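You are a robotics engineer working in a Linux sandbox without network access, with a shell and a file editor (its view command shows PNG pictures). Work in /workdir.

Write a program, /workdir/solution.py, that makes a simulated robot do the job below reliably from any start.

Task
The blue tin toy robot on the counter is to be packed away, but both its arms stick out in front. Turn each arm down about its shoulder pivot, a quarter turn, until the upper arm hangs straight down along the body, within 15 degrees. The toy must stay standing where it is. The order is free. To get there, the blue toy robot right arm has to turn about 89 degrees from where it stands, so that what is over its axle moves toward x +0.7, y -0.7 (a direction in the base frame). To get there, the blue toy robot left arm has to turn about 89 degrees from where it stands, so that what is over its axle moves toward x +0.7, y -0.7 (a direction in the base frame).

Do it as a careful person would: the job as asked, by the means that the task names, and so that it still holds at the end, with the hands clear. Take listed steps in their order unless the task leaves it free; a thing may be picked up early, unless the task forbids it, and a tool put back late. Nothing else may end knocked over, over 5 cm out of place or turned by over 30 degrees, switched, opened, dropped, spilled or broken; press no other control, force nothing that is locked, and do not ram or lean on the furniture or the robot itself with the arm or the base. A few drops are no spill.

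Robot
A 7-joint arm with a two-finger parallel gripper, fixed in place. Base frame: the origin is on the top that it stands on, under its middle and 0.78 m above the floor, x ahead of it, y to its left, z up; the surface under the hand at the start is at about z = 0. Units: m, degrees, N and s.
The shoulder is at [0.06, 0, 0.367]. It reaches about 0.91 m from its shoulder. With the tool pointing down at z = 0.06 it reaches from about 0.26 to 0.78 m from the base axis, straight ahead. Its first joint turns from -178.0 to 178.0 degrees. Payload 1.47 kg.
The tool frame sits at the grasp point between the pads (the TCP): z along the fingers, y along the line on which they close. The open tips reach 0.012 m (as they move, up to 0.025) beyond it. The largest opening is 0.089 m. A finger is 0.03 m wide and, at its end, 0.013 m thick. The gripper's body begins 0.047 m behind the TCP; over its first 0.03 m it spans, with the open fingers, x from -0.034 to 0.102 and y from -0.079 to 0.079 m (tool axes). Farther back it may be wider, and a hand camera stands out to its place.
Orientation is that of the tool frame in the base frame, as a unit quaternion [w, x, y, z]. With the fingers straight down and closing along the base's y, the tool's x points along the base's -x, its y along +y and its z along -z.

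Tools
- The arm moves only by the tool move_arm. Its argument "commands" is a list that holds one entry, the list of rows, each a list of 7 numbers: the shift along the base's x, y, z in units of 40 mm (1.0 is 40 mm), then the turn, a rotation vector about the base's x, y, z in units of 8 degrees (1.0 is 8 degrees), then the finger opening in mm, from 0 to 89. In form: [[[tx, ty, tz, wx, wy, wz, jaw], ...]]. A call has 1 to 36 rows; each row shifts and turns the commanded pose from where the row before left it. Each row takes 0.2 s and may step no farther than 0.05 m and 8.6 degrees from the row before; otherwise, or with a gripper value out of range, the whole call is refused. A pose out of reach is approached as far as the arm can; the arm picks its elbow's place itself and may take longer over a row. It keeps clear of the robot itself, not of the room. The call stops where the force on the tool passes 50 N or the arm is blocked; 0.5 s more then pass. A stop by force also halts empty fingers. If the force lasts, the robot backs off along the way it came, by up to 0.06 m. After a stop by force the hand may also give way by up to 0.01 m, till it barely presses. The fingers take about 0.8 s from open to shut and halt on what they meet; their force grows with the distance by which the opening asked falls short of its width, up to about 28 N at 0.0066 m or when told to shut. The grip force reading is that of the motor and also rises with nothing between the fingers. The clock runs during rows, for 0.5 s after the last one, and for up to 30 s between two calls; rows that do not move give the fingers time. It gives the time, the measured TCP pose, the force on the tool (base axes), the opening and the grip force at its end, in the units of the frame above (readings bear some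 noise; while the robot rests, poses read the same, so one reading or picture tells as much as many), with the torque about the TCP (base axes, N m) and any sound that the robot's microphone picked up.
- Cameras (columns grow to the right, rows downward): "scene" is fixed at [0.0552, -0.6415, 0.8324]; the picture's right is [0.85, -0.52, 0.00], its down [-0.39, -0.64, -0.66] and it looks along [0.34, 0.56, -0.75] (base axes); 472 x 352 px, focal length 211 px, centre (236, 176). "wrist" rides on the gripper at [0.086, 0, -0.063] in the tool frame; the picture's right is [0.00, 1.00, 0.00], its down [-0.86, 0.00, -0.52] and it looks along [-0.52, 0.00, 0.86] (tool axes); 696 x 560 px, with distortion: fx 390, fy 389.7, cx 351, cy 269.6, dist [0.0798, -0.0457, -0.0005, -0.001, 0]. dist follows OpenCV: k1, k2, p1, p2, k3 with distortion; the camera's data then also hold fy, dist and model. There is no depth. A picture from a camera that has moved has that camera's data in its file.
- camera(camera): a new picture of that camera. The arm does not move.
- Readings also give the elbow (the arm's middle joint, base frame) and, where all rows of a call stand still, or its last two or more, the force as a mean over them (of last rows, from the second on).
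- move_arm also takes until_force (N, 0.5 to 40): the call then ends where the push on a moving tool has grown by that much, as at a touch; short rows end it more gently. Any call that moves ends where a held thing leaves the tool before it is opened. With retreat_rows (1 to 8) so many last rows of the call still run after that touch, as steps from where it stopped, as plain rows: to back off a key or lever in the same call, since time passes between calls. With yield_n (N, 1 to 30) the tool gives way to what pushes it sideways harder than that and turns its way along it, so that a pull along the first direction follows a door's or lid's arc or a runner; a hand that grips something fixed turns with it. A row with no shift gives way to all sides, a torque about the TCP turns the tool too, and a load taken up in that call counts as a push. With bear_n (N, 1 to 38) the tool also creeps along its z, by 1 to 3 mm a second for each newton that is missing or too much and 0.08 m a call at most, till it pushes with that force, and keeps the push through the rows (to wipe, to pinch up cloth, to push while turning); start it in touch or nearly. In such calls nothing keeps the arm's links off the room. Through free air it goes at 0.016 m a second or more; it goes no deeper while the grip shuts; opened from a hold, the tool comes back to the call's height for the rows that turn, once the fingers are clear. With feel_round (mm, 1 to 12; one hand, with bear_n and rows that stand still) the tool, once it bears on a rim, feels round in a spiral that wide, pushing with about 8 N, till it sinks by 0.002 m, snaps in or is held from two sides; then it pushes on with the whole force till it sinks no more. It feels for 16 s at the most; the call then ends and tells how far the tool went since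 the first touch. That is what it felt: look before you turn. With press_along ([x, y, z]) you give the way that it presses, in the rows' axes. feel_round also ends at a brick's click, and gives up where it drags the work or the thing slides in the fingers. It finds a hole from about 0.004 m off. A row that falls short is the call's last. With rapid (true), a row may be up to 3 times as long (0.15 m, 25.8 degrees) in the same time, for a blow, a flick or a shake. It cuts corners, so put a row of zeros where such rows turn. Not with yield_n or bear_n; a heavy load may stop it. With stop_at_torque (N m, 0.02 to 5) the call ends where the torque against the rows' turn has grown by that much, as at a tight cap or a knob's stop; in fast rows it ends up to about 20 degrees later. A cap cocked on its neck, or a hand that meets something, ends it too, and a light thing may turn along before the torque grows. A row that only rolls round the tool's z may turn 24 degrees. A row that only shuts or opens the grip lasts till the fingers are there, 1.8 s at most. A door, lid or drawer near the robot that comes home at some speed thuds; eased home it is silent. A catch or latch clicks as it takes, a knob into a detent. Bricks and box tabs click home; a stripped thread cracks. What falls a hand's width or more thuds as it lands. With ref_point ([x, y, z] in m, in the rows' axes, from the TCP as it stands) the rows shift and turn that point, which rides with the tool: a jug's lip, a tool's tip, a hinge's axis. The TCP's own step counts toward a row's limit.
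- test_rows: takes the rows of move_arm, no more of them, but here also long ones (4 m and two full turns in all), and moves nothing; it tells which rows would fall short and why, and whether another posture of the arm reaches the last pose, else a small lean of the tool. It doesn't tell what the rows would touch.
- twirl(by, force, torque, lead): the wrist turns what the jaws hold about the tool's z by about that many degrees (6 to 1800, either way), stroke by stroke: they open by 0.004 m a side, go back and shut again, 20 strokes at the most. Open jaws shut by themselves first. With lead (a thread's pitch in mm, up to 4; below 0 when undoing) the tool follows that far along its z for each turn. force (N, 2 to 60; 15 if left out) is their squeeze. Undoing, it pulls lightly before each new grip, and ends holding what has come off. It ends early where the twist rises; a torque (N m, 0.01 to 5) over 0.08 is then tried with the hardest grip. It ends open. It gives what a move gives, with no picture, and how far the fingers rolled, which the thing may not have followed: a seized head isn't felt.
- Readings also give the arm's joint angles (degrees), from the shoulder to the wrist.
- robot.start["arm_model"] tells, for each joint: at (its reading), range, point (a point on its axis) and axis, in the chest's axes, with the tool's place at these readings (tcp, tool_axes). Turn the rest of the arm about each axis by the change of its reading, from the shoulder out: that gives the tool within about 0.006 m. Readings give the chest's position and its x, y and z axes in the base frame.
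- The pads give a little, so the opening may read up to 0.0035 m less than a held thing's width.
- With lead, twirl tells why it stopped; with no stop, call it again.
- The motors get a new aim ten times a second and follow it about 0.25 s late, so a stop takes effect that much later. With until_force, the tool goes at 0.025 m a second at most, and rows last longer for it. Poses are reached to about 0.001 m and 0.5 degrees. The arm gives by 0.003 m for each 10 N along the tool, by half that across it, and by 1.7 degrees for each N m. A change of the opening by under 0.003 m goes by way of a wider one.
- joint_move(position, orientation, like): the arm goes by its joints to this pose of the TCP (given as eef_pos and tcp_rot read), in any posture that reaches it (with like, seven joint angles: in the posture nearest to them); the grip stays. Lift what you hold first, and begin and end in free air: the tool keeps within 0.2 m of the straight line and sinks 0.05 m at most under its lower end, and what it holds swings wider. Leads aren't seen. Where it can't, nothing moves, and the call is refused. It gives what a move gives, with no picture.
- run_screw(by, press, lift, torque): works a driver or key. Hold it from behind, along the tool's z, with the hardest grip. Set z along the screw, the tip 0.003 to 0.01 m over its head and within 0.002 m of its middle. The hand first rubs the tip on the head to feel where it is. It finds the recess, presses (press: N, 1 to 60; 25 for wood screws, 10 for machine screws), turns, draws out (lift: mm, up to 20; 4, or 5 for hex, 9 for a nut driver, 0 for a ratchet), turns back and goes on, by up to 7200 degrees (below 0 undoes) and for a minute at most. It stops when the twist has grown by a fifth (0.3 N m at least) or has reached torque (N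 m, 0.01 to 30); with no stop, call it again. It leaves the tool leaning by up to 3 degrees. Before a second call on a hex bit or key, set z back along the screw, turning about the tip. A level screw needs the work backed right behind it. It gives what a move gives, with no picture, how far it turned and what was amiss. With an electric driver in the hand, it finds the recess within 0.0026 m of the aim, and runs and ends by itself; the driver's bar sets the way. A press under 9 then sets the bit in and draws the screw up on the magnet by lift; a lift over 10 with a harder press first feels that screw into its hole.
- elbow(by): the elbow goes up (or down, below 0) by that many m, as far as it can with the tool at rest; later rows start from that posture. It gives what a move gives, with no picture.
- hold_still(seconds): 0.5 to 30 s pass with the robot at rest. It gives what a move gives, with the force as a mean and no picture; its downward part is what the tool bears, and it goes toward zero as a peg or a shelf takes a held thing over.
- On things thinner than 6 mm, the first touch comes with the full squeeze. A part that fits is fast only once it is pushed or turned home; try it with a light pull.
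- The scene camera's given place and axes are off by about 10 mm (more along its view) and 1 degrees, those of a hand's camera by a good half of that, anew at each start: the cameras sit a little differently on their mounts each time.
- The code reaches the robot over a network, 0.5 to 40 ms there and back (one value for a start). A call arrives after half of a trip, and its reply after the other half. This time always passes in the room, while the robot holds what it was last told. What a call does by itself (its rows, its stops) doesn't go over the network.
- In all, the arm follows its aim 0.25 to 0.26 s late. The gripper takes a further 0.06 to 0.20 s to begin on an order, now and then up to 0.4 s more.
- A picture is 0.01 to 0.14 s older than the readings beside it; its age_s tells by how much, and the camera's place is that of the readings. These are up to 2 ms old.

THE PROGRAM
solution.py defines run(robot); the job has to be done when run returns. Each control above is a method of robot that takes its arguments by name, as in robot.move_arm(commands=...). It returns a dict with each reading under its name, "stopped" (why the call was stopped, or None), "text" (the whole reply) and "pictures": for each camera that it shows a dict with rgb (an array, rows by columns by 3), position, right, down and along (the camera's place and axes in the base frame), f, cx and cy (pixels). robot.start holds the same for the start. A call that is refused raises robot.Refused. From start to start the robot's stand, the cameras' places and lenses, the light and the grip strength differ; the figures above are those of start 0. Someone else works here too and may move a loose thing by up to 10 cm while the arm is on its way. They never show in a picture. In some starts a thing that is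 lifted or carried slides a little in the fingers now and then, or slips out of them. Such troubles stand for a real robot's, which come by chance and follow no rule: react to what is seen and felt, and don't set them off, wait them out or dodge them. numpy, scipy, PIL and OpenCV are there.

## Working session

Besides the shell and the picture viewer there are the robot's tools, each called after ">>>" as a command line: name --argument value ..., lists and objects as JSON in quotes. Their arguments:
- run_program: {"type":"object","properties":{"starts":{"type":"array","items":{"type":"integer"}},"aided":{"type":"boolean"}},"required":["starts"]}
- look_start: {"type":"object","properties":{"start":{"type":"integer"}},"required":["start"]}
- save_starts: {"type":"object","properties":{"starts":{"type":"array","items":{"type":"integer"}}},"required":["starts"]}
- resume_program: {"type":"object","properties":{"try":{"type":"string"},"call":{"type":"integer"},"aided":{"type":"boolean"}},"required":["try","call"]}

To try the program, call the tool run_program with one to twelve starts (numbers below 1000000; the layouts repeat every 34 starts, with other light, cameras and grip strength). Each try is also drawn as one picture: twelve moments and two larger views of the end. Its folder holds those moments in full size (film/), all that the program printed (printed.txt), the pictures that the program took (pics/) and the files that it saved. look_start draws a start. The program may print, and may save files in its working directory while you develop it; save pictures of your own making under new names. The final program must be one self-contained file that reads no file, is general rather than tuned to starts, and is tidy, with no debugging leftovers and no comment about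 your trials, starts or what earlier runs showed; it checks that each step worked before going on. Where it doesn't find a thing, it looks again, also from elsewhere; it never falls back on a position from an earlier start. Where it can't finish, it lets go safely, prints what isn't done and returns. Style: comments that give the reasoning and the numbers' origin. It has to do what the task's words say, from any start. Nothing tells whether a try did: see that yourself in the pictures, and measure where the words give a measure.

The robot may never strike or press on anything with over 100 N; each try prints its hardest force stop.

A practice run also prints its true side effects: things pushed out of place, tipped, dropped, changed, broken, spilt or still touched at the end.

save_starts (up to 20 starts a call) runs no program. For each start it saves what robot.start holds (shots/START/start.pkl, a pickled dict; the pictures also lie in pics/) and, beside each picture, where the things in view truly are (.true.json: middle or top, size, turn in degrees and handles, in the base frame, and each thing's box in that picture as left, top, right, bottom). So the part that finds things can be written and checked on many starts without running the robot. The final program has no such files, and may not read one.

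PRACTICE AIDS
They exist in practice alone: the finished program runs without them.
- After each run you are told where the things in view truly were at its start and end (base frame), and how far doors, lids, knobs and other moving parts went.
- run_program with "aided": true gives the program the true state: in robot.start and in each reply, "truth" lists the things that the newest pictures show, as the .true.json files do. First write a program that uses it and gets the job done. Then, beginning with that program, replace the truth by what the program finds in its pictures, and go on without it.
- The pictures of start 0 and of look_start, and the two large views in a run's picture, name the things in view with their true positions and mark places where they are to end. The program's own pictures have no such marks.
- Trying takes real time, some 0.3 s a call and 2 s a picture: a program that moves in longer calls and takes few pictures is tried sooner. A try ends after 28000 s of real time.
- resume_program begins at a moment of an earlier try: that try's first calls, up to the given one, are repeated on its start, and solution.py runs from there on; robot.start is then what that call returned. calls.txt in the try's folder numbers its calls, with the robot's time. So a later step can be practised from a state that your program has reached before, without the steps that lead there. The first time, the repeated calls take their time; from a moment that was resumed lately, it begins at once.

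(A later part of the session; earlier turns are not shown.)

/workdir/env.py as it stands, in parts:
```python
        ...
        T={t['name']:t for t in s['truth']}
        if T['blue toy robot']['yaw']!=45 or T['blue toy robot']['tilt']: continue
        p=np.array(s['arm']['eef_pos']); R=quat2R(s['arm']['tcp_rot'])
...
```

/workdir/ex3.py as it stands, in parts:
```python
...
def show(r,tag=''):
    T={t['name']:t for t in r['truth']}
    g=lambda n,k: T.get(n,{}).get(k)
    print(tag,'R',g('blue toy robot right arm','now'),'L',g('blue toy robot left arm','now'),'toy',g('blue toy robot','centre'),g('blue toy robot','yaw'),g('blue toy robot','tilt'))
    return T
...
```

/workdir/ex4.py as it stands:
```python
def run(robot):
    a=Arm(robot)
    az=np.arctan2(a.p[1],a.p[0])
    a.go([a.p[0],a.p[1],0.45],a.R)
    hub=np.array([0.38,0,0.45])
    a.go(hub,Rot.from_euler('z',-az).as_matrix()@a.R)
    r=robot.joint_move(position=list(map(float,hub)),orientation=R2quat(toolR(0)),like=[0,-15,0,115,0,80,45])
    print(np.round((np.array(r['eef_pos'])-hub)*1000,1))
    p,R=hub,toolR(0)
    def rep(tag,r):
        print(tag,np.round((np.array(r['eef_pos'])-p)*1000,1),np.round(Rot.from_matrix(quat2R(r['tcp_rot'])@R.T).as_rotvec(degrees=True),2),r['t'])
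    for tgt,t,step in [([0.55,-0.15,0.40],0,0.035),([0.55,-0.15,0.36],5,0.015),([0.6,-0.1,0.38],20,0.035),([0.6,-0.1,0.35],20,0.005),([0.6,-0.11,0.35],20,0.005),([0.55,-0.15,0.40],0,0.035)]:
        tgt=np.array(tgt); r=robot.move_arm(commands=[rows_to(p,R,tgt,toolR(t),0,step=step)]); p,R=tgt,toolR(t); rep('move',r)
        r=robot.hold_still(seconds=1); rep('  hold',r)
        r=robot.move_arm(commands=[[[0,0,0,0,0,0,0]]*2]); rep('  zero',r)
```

View /workdir/a.png

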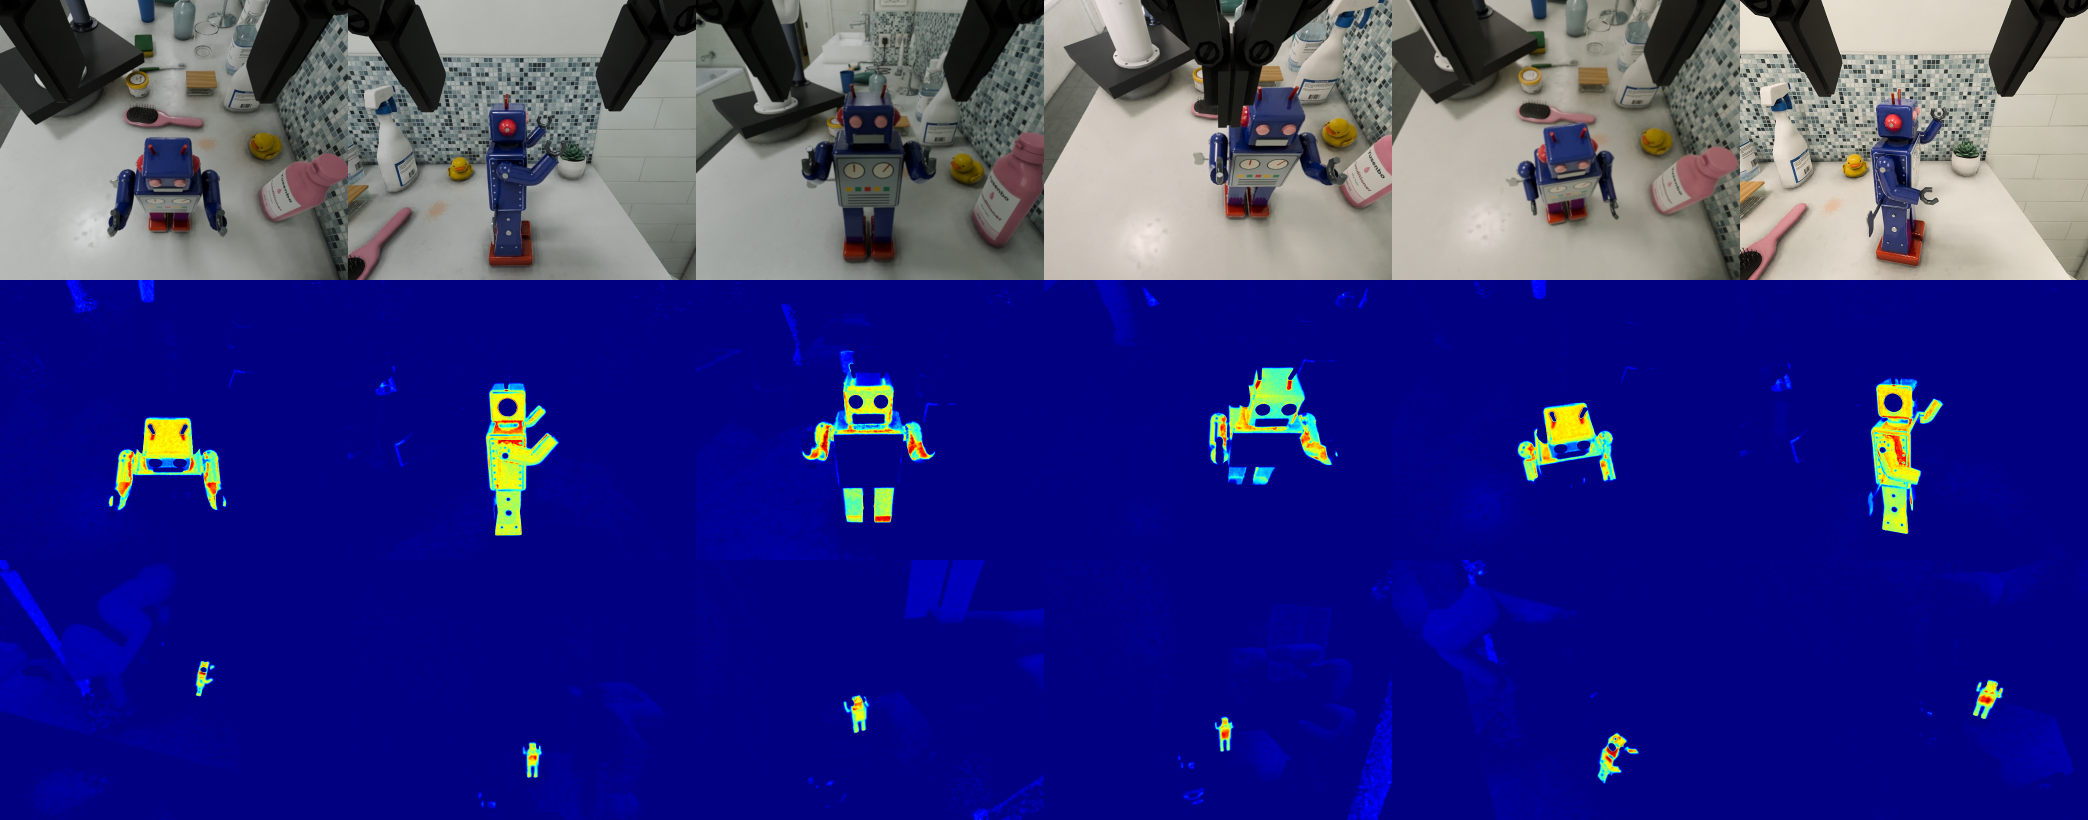

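```bash
cd /workdir; cat > per.py <<'E'
import cv2
import numpy as np
from scipy.ndimage import map_coordinates
from scipy.optimize import least_squares
from scipy.spatial.transform import Rotation as Rot

def turn(axis, degrees):
    return Rot.from_euler(axis, degrees, degrees=True).as_matrix()

def ball(centre, radius, n=120):
    k = np.arange(n) + 0.5
    z = 1 - 2 * k / n
    around = np.pi * (3 - 5 ** 0.5) * k
    ring = np.sqrt(1 - z * z)
    return np.add(centre, radius * np.c_[ring * np.cos(around), ring * np.sin(around), z])

def box(xs, ys, zs, rounding=0.0):
    inward = np.array([rounding, -rounding])
    corners = [(x, y, z) for x in xs + inward for y in ys + inward for z in zs + inward]
    return np.vstack([ball(c, rounding, 40) for c in corners]) if rounding else np.array(corners)

def disc(centre, normal, radius):
    u, v = np.linalg.svd([normal])[2][1:]
    a = np.linspace(0, 2 * np.pi, 24, endpoint=False)[:, None]
    return centre + radius * (np.cos(a) * u + np.sin(a) * v)

D=dict(tf0=-27.5,tf1=27.5,tl=44,tz0=124,tz1=222,hf0=-24,hf1=24,hl=26.5,hz0=231,hz1=277,
  l0=5,l1=33,lf0=-20,lf1=22,kf0=-18,kf1=18,kz=80,ff0=-37,ff1=41,fz=20,rs=12.,ru=11.3,ef=36,ez=-7.5,wf=62,wz=20,rw=9.5,ez0=254,er=12,el=38,pl=42,pz1=219,pz0=125,al=57,el2=57,wl=57,tr=4,hr=4)
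def build(D):
    d=type('d',(),D)
    parts=[(None,True,box((d.tf0,d.tf1),(-d.tl,d.tl),(d.tz0,d.tz1),d.tr)),
           (None,True,box((d.hf0,d.hf1),(-d.hl,d.hl),(d.hz0,d.hz1),d.hr)),
           (None,False,box((d.tf1,d.tf1+0.5),(-d.pl,d.pl),(d.pz0,d.pz1)))]
    for arm,s in enumerate((-1,1)):
        m=np.array([1,s,1])
        elbow=np.array([d.ef,d.el2-57,d.ez]); wrist=np.array([d.wf,d.wl-57,d.wz])
        knee=box((d.kf0,d.kf1),(d.l0,d.l1),(d.kz,d.kz))
        parts+=[(None,True,m*np.vstack([knee,box((d.kf0,d.kf1),(d.l0,d.l1),(d.tz0,d.tz0))])),
                (None,True,m*np.vstack([knee,box((d.lf0,d.lf1),(d.l0,d.l1),(d.fz,d.fz))])),
                (None,False,m*np.vstack([disc([0,d.hl,d.ez0],[0,1,0],d.er),disc([0,d.el,d.ez0],[0,1,0],3)])),
                (arm,True,m*ball([0,d.al-57,0],d.rs)),
                (arm,True,m*np.vstack([ball([0,d.al-57,0],d.ru),ball(elbow,d.ru)])),
                (arm,True,m*np.vstack([ball(elbow,d.ru),disc(wrist,wrist-elbow,d.rw)]))]
    return [(a,b,p/1000) for a,b,p in parts]
PARTS=build(D)
PIVOTS=np.array([[0,-0.057,0.205],[0,0.057,0.205]])
def placed(toy,arm,pts):
    if arm is not None: pts=pts@turn('y',89.1-toy[3+arm]).T+PIVOTS[arm]
    return pts@turn('z',toy[2]).T+[toy[0],toy[1],0]

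def blueness(rgb):
    im=cv2.GaussianBlur(rgb.astype(np.float32),(0,0),0.8)
    flat=im[::4,::4].reshape(-1,3)
    white=np.median(flat[flat.sum(1)>=np.median(flat.sum(1))],axis=0)
    r,g,b=np.moveaxis(im/white,2,0)
    return np.clip((b-g-np.abs(r-g))/(b+0.08)/0.3,0,1)

class View:
    def __init__(s,pic,hand=None):
        s.pic=pic; s.blue=blueness(pic['rgb']); s.position=np.array(pic['position'])
        s.axes=Rot.from_matrix(np.column_stack([pic['right'],pic['down'],pic['along']])).as_matrix()
        s.hidden=np.zeros(s.blue.shape,np.uint8)
        if hand is not None:
            q=hand['tcp_rot']; R=Rot.from_quat([*q[1:],q[0]]).as_matrix(); w=hand['gripper_width']/2
            tip=0.0245-0.0125*(w/0.0445)**2
            for sg in(-1,1):
                pts=np.vstack([box((-.02,.02),(w-.005,w+.02),(tip+.005,tip+.005)),box((-.02,.02),(w-.005,w+.045),(-.04,-.04))])*[1,sg,1]
                uv=s.project(pts@R.T+hand['eef_pos'])
                cv2.fillConvexPoly(s.hidden,cv2.convexHull(np.int32(uv)),1)
    def project(s,P,mount=np.zeros(6)):
        c=((P-s.position)@s.axes-mount[:3])@Rot.from_rotvec(mount[3:],degrees=True).as_matrix()
        xy=np.clip(c[:,:2]/np.maximum(c[:,2:],1e-3),-1.2,1.2) if 'dist' in s.pic else c[:,:2]/np.maximum(c[:,2:],1e-3)
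        k1,k2,p1,p2,_=s.pic.get('dist',np.zeros(5)); x,y=xy.T; r2=x*x+y*y; g=1+k1*r2+k2*r2*r2
        return np.c_[s.pic['f']*(x*g+2*p1*x*y+p2*(r2+2*x*x))+s.pic['cx'],s.pic.get('fy',s.pic['f'])*(y*g+p1*(r2+2*y*y)+2*p2*x*y)+s.pic['cy']]

def outline(view,toy,mount,parts,spacing=5):
    world=[placed(toy,a,p) for a,_,p in parts]
    label=np.full(view.blue.shape,len(parts),np.uint8); rims=[]
    for i in np.argsort([-np.linalg.norm(w.mean(0)-view.position) for w in world]):
        uv=view.project(world[i],mount); hull=cv2.convexHull(np.float32(uv),returnPoints=False)[:,0]
        cv2.fillConvexPoly(label,np.int32(np.round(uv[hull]*8)),int(i),shift=3)
        a,b=hull,np.roll(hull,-1); e=uv[b]-uv[a]; n=np.hypot(*e.T)+1e-9; cum=np.r_[0,np.cumsum(n)]
        at=np.arange(0,cum[-1],spacing); k=np.searchsorted(cum,at,'right')-1; t=((at-cum[k])/n[k])[:,None]
        rims.append((i,a[k],b[k],t,uv[a[k]]*(1-t)+uv[b[k]]*t,np.c_[e[k,1],-e[k,0]]/n[k,None]))
    label[view.hidden>0]=len(parts)+1
    kind=np.array([1 if p[1] else 0 for p in parts]+[0,9]); out=[]
    for i,a,b,t,uv,nrm in rims:
        ins,outs=(map_coordinates(label,(uv+k*nrm).T[::-1],order=0,cval=len(parts)+1) for k in(-3,3))
        keep=(ins==i)&(kind[ins]+kind[outs]==1)
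        out.append((i,a[keep],b[keep],t[keep],nrm[keep]*(1 if parts[i][1] else -1)))
    return out

def edges(view,uv,nrm,reach):
    s=np.arange(-reach-3,reach+3.01,0.5)
    prof=map_coordinates(view.blue,np.moveaxis(uv[:,None]+s[:,None]*nrm[:,None],2,0)[::-1],order=1,mode='nearest')
    drop=prof[:,:-6]-prof[:,6:]; s=s[3:-3]
    k=np.argmax(drop*np.exp(-0.5*(s/reach)**2),1); r=np.arange(len(k))
    w=np.clip(drop,0,1)**2*(np.abs(s-s[k,None])<=2)
    off=(w@s)/(w.sum(1)+1e-9)
    return uv+off[:,None]*nrm,drop[r,k]>0.3,off

def pts_of(parts,i,a,b,t): return parts[i][2][a]*(1-t)+parts[i][2][b]*t

def matches(view,toy,mount,parts,reach):
    res=[];tot=0;good=0
    for i,a,b,t,nrm in outline(view,toy,mount,parts):
        if not len(a): continue
        uv=view.project(placed(toy,parts[i][0],pts_of(parts,i,a,b,t)),mount)
        tgt,ok,off=edges(view,uv,nrm,reach); tot+=len(a); good+=(ok&(np.abs(off)<2)).sum()
        res.append((i,a[ok],b[ok],t[ok],nrm[ok],tgt[ok]))
    return res,good/max(tot,1),tot

def fit(views,toy,mount,free_mount,reaches=(20,12,8,5,4,3),parts=None):
    parts=parts or PARTS
    x=np.r_[toy,mount]; x0=np.r_[toy,np.zeros(6) if free_mount else mount]
    sig=np.r_[.1,.1,30,30,30,np.r_[[.005]*3,[.6]*3]*(1 if free_mount else 1e-3)]
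    for reach in reaches:
        G=[]
        for v in views:
            m=matches(v,x[:5],x[5:],parts,reach)[0]
            for arm in(None,0,1):
                mm=[k for k in m if parts[k[0]][0]==arm]
                if mm: G.append((v,arm,np.vstack([pts_of(parts,*k[:4]) for k in mm]),np.vstack([k[4] for k in mm]),np.vstack([k[5] for k in mm])))
        def res(x):
            r=np.concatenate([((v.project(placed(x,arm,p),x[5:])-tg)*n).sum(1) for v,arm,p,n,tg in G]+[[]])
            c=reach/4
            return np.r_[np.sign(r)*c*np.sqrt(np.log1p((r/c)**2))/2,(x-x0)/sig]
        x=least_squares(res,x,x_scale=sig,max_nfev=8).x
    return x[:5],x[5:],[round(matches(v,x[:5],x[5:],parts,3)[1],2) for v in views]

def draw(view,toy,mount,parts=None,scale=1):
    parts=parts or PARTS
    im=cv2.resize((255*(view.pic['rgb'][:,:,::-1]/255.)**.7).astype(np.uint8),None,fx=scale,fy=scale,interpolation=cv2.INTER_CUBIC)
    for i,a,b,t,nrm in outline(view,toy,mount,parts):
        if not len(a): continue
        uv=view.project(placed(toy,parts[i][0],pts_of(parts,i,a,b,t)),mount); tgt,ok,off=edges(view,uv,nrm,3)
        for p,o in zip(uv,ok&(np.abs(off)<2)): cv2.circle(im,np.int32((p+.5)*scale),1,(0,255,0) if o else (0,0,255),-1)
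    return im
def truth(s):
    T={t['name']:t for t in s['truth']}; r,l=T.get('blue toy robot right arm'),T.get('blue toy robot left arm'); b=T['blue toy robot']
    if not(r and l): return None
    c=(np.array(r['pivot'])+l['pivot'])/2
    return np.array([c[0],c[1],b['yaw']-90,r['now'],l['now']])
E
cat > t1.py <<'E'
from per import *
import pickle,time
np.set_printoptions(precision=2,suppress=True,linewidth=200)
ims=[]
for s in (7,9,11,15,28,31):
    sh=pickle.load(open(f'runs/006_start{s}/shots.pkl','rb'))
    V=[View(k['pictures']['wrist'],k['arm']) for k in sh[:3]]; T=truth(sh[0]); t0=time.time()
    toy,m,sc=fit(V,T+[.005,.005,3,0,0],np.zeros(6),True)
    print(s,(toy-T)*[1000,1000,1,1,1],m*[1000,1000,1000,1,1,1],sc,time.time()-t0)
    if s==9: ims=[draw(v,toy,m,scale=2)[::-1,::-1][300:1120,400:1050] for v in V]
cv2.imwrite('a.png',np.hstack(ims))
E
python t1.py
```

```text
7 [-1.06  0.43  0.4   1.29  3.64] [-0.75  4.16  2.44 -0.17 -0.5  -0.98] [np.float64(0.5), np.float64(0.8), np.float64(0.44)] 2.399829864501953
9 [-2.32 -0.95  0.83  1.24  2.58] [ 1.36  7.82 -4.33  0.02 -0.   -0.55] [np.float64(0.57), np.float64(0.76), np.float64(0.47)] 2.325294256210327
11 [-2.72 -0.07  0.66  2.23  4.16] [ 2.38  2.64 -7.17  0.27  0.08 -0.84] [np.float64(0.5), np.float64(0.76), np.float64(0.42)] 2.359358310699463
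15 [-1.33  0.97  0.7   1.22  2.26] [ 6.98  8.47 -1.13 -0.27  0.47 -0.38] [np.float64(0.55), np.float64(0.65), np.float64(0.44)] 2.3636865615844727
28 [-2.09 -0.1   0.55  2.41  3.67] [ 2.26 -3.43 -1.05  0.39 -0.09 -1.1 ] [np.float64(0.49), np.float64(0.73), np.float64(0.42)] 2.417982816696167
31 [-1.79 -1.45  0.48  1.63  2.35] [ 3.04  0.52 -6.99  0.38  0.25 -0.65] [np.float64(0.6), np.float64(0.74), np.float64(0.44)] 2.6189329624176025
```

View /workdir/a.png

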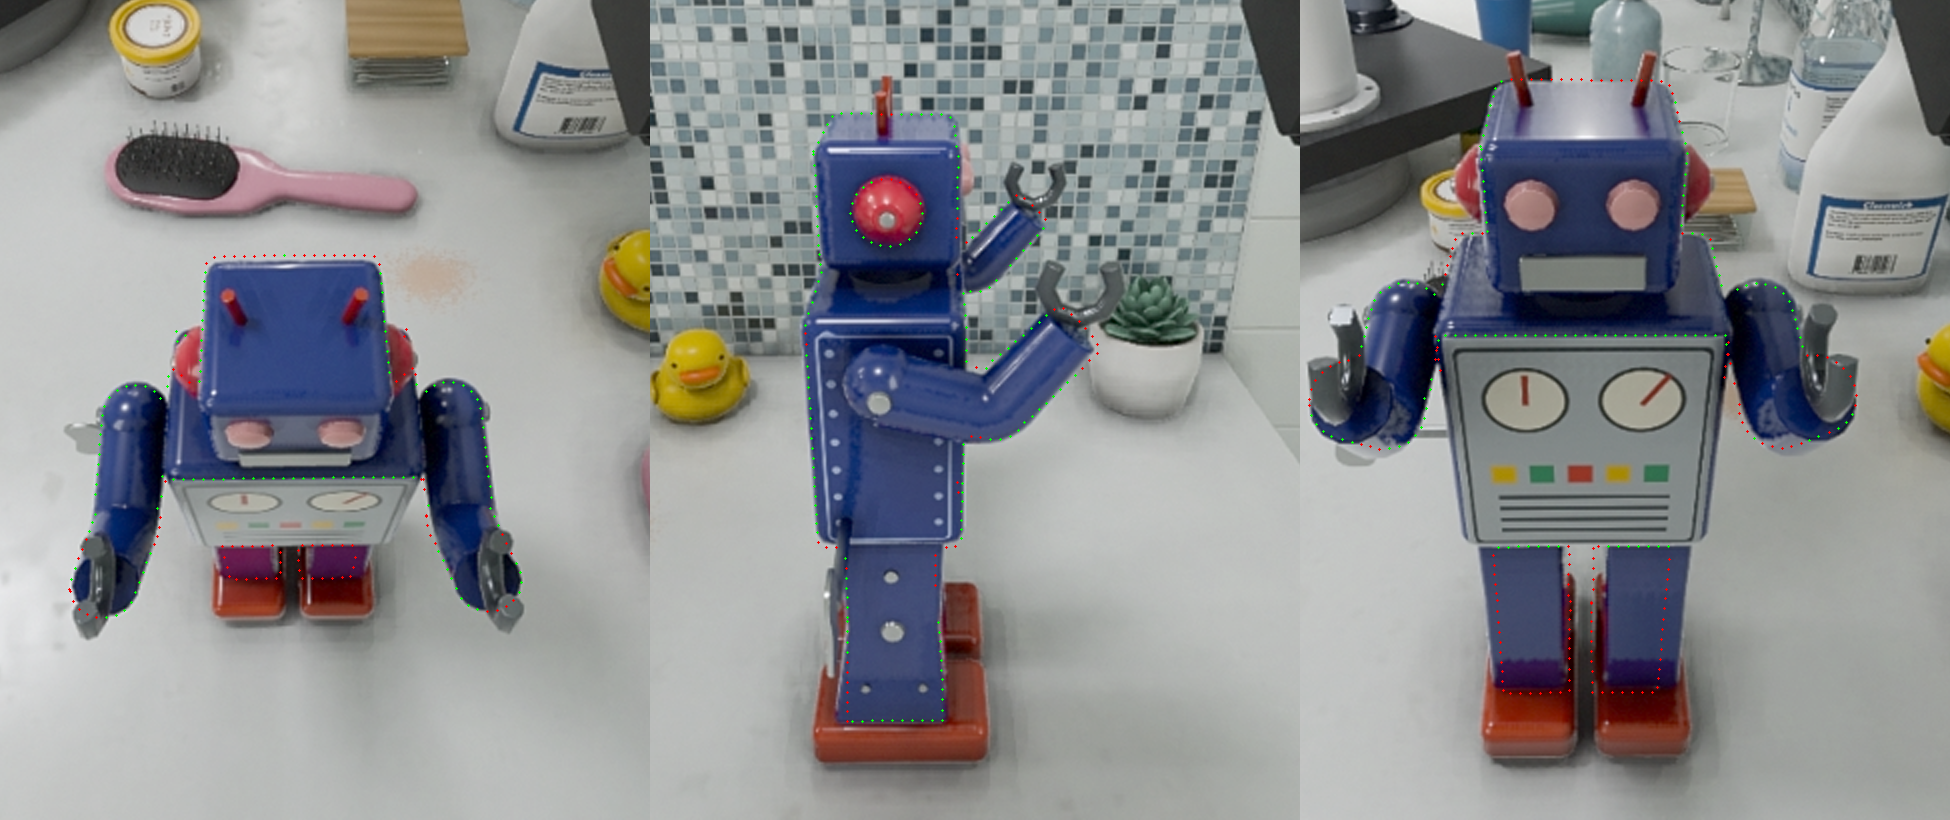

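```bash
cd /workdir; cat > shape.py <<'E'
import per
from per import *
import pickle,glob,json
np.set_printoptions(precision=2,suppress=True,linewidth=200)
runs=[]
for f in sorted(glob.glob('runs/00[456]*/shots.pkl')):
    sh=pickle.load(open(f,'rb')); vs=[]; T0=truth(sh[0])
    for j,k in enumerate(sh):
        T=truth(k)
        if T is None or np.abs(T-T0)[:3].max()>0.0011: continue
        if '005' in f and j not in (0,1,2,12,13,14,24): continue
        if '006' in f and k['tag'] in (28,56,84): continue
        T[:2]=T0[:2]; vs.append((View(k['pictures']['wrist'],k.get('arm')),T))
    runs.append(vs)
print([len(r) for r in runs])
D=dict(per.D); D.update(l0=8,l1=37)
names=[k for k in D if k not in('ff0','ff1','kz','el','al','el2','wl')]
x0=np.r_[[D[k] for k in names],np.zeros(6*len(runs))]; x=x0.copy(); n=len(names)
M=lambda x,r:x[n+6*r:n+6*r+6]*[.001,.001,.001,1,1,1]
for r,vs in enumerate(runs):
    x[n+6*r:n+6*r+6]=fit([v for v,T in vs[:3]],vs[0][1],np.zeros(6),True)[1]*[1000,1000,1000,1,1,1]
B=lambda x:build({**D,**dict(zip(names,x))})
for reach in (10,8,6,4,4,3,3):
    P=B(x); G=[(r,v,T,matches(v,T,M(x,r),P,reach)) for r,vs in enumerate(runs) for v,T in vs]
    print(reach,np.mean([g[3][1] for g in G]))
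    def raw(x,only=None):
        P=B(x); o=[]
        for r,v,T,(m,_,_) in G:
            if only is not None and r!=only: o.append(np.zeros(sum(len(k[1]) for k in m))); continue
            W=np.vstack([placed(T,P[k[0]][0],pts_of(P,*k[:4])) for k in m])
            o.append(((v.project(W,M(x,r))-np.vstack([k[5] for k in m]))*np.vstack([k[4] for k in m])).sum(1))
        return np.concatenate(o)
    r0=raw(x); J=np.zeros((len(r0),len(x)))
    for i in range(len(x)):
        d=np.zeros(len(x)); d[i]=0.01
        if i<n: J[:,i]=(raw(x+d)-r0)/0.01
        else: J[:,i]=(raw(x+d,(i-n)//6)-raw(x,(i-n)//6))/0.01
    sig=np.r_[[1.0]*n,[5,5,5,.6,.6,.6]*len(runs)]; dx=np.zeros(len(x))
    for it in range(8):
        w=1/(1+((r0+J@dx)/(reach/4))**2)/4
        dx=-np.linalg.solve(J.T@(w[:,None]*J)+np.diag(1/sig**2),J.T@(w*r0)+(x-x0)/sig**2)
    x+=dx
D.update({k:round(float(v),1) for k,v in zip(names,x)}); print(D); print(x[n:].reshape(-1,6)); json.dump(D,open('D.json','w'))
E
time python shape.py
```

```text
[7, 7, 12, 8, 8, 5, 5, 8]
10 0.34877689429960823
8 0.7346085366294943
6 0.7467877524623636
4 0.7517531252470653
4 0.7479868851998634
3 0.7521614922297374
3 0.7513848924358008
{'tf0': -28.5, 'tf1': 27.4, 'tl': 42.5, 'tz0': 122.7, 'tz1': 219.8, 'hf0': -22.8, 'hf1': 26.0, 'hl': 26.4, 'hz0': 230.0, 'hz1': 274.5, 'l0': 9.5, 'l1': 37.8, 'lf0': -22.7, 'lf1': 20.3, 'kf0': -19.0, 'kf1': 19.1, 'kz': 80, 'ff0': -37, 'ff1': 41, 'fz': 22.9, 'rs': 11.3, 'ru': 10.5, 'ef': 35.1, 'ez': -9.5, 'wf': 60.1, 'wz': 16.8, 'rw': 9.2, 'ez0': 252.4, 'er': 12.7, 'el': 38, 'pl': 40.7, 'pz1': 216.9, 'pz0': 123.1, 'al': 57, 'el2': 57, 'wl': 57, 'tr': 4.9, 'hr': 5.2}
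[[-3.73  0.77  3.93 -0.2  -0.16  0.03]
 [ 1.86  0.51  0.66 -0.01  0.2   0.43]
 [ 2.13 -0.43 -5.93  0.17 -0.33  0.15]
 [ 7.42  5.53 -0.8  -0.41  0.27  0.41]
 [ 1.74 -6.42  0.69  0.23 -0.28 -0.43]
 [-0.23 -1.62 -6.09  0.24  0.51 -0.09]
 [-1.69  2.39  4.48 -0.06 -0.42 -0.24]
 [-0.28  5.54 -3.16 -0.05 -0.16  0.3 ]]
real	0m59.650s
user	0m59.584s
sys	0m0.762s
```

```bash
cd /workdir; cat > t2.py <<'E'
import per
from per import *
import pickle,time,json
per.PARTS=build(json.load(open('D.json')))
np.set_printoptions(precision=1,suppress=True,linewidth=200)
ims=[]
for s in (7,9,11,15,28,31):
    sh=pickle.load(open(f'runs/006_start{s}/shots.pkl','rb'))
    V=[View(k['pictures']['wrist'],k['arm']) for k in sh]; T=truth(sh[0]); t0=time.time()
    toy,m,sc=fit(V[:3],T+[.005,.005,3,0,0],np.zeros(6),True)
    print(s,(toy-T)*[1000,1000,1,1,1],m*[1000,1000,1000,1,1,1],np.array(sc)*100)
    if s in(11,28,7):
      for j in range(3,len(sh)):
        T=truth(sh[j])
        if T is None: continue
        t,_,sc=fit([V[j]],T+[.003,-.003,2,4,-4],m,False)
        print('    ',j,sh[j]['tag'],T[3:],(t-T)*[1000,1000,1,1,1],np.array(sc)*100)
        if s==11 and j in(4,8,15,16,17): ims.append(draw(V[j],t,m)[::-1,::-1][:,170:590])
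cv2.imwrite('a.png',np.hstack(ims))
E
python t2.py
```

```text
7 [ 0.2  0.9 -0.1  0.2  0.3] [-2.7  2.9  5.5  0.  -0.3 -0.2] [71. 84. 77.]
     3 above [89.1 89.1] [-0.   0.1  0.1 -0.1  0.1] [86.]
     4 near [89.1 89.1] [0.1 0.3 0.  0.2 0.2] [81.]
     5 28 [70. 89.] [ 0.1  0.3 -0.8  4.   0.4] [71.]
     6 56 [41.5 89. ] [ 1.1 -1.2  0.5  4.   1.8] [55.]
     7 84 [26.  88.8] [ 0.2  4.5 -8.1  4.   0.3] [61.]
     8 off [26.  88.8] [ 0.2  0.9 -1.1  4.  -0.5] [69.]
     9 above [26.  88.8] [ 0.3  0.7 -0.2 -0.3  1.1] [76.]
     10 near [26.  88.8] [ 0.8  0.4 -0.2 -0.6  1. ] [77.]
     11 28 [26.  64.6] [ 0.4  0.8 -0.9 -0.5 -4. ] [76.]
     12 56 [25.9 35.3] [ 0.4  0.7 -1.9 -0.4 -4. ] [69.]
     13 84 [25.9  6.4] [-0.3  1.1 -0.2 -0.1 -4. ] [67.]
     14 off [25.9  6.4] [ 0.5  0.9 -1.7  0.1 -2. ] [66.]
     15 view [25.9  6.4] [-0.1  0.6 -0.7 -0.8 -1.3] [68.]
     16 view [25.9  6.4] [-0.3  1.3  0.2 -0.5 -4. ] [78.]
     17 view [25.9  6.4] [-0.2  0.8 -0.5  1.1 -2.9] [75.]
9 [-1.  -0.8  0.1  0.1  0.5] [ 0.7  6.  -2.   0.1 -0.1  0.1] [70. 89. 81.]
11 [-1.   0.4  0.2  0.   0.6] [ 0.4  0.6 -4.8  0.3  0.2 -0.1] [67. 86. 80.]
     3 above [89.1 89.1] [-1.9 -0.3  0.4  0.6  0.3] [79.]
     4 near [89.1 89.1] [-1.3  0.2  0.4  0.4  0. ] [73.]
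     5 28 [63.7 89.1] [-1.2 -0.2  0.   4.  -1.3] [64.]
     6 56 [32.4 89. ] [-0.9  0.5  0.   4.  -1.3] [62.]
     7 84 [ 2.3 88.9] [-1.   1.1 -0.1  4.  -4. ] [67.]
     8 off [ 2.3 88.9] [-1.4  1.1  0.1 -0.6 -2.9] [63.]
     9 above [ 2.3 88.9] [-0.8  0.   0.3  0.4  0.1] [72.]
     10 near [ 2.3 88.9] [-0.5  0.   0.3  0.4  0.3] [74.]
     11 28 [ 2.3 64.9] [-0.1 -0.5  0.4 -0.4 -4. ] [66.]
     12 56 [ 2.3 33.7] [-0.8  0.2  0.2  0.9 -4. ] [75.]
     13 84 [2.3 3.3] [-1.2  0.3  0.8  0.3 -4. ] [74.]
     14 off [2.3 3.3] [-0.3  0.4  0.5  0.7 -1.7] [74.]
     15 view [2.3 3.3] [-1.   0.6  0.7 -0.7 -1.7] [63.]
     16 view [2.3 3.3] [-0.9  0.9  0.4  0.4 -4. ] [91.]
     17 view [2.3 3.3] [-1.1  0.5  0.5 -2.1 -2.2] [83.]
15 [ 0.1  1.   0.  -0.3  0.7] [ 5.6  6.4  0.5 -0.3  0.5  0.3] [69. 78. 75.]
28 [-0.4  0.1  0.   0.   0.5] [ 1.1 -6.   0.9  0.3 -0.1 -0.5] [68. 85. 78.]
     3 above [89.1 89.1] [-0.4 -0.1  0.2 -0.1  0.3] [79.]
     4 near [89.1 89.1] [-0.3 -0.   0.2  0.5  0.1] [77.]
     5 28 [63.8 89. ] [-0.1 -0.  -0.1  4.  -1. ] [65.]
     6 56 [33.9 89. ] [-0.2  0.4 -0.8  4.  -1.8] [66.]
     7 84 [ 3.  88.9] [-0.6  2.2 -1.5  4.  -5.7] [72.]
     8 off [ 3.  88.9] [-0.1  0.5 -0.4  4.  -2.8] [70.]
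     9 above [ 3.  88.9] [-0.1  0.1  0.2  0.1 -0.3] [72.]
     10 near [ 3.  88.9] [-0.5  0.  -0.2  0.5 -4. ] [66.]
     11 28 [ 3.  68.9] [-0.  -0.6 -0.5  0.2 -4. ] [65.]
     12 56 [ 3. 45.] [ 0.4  0.2 -0.4  2.1 -4. ] [77.]
     13 84 [ 3.  23.2] [ -4.4  -0.8   7.2 -24.8  -4. ] [66.]
     14 off [ 3.  38.3] [ 0.8 -0.2 -0.1  1.9 -4. ] [81.]
     15 view [ 3.  38.3] [-0.4 -0.   0.7 -0.8 -2.3] [69.]
     16 view [ 3.  38.3] [ 0.3  0.1 -0.4  0.4 -4. ] [80.]
     17 view [ 3.  38.3] [-0.5 -0.3  0.8 -3.4  0.9] [72.]
31 [-0.7 -1.6 -0.3  0.3  0.7] [ 2.7 -1.2 -4.6  0.5  0.2 -0. ] [79. 85. 78.]
```

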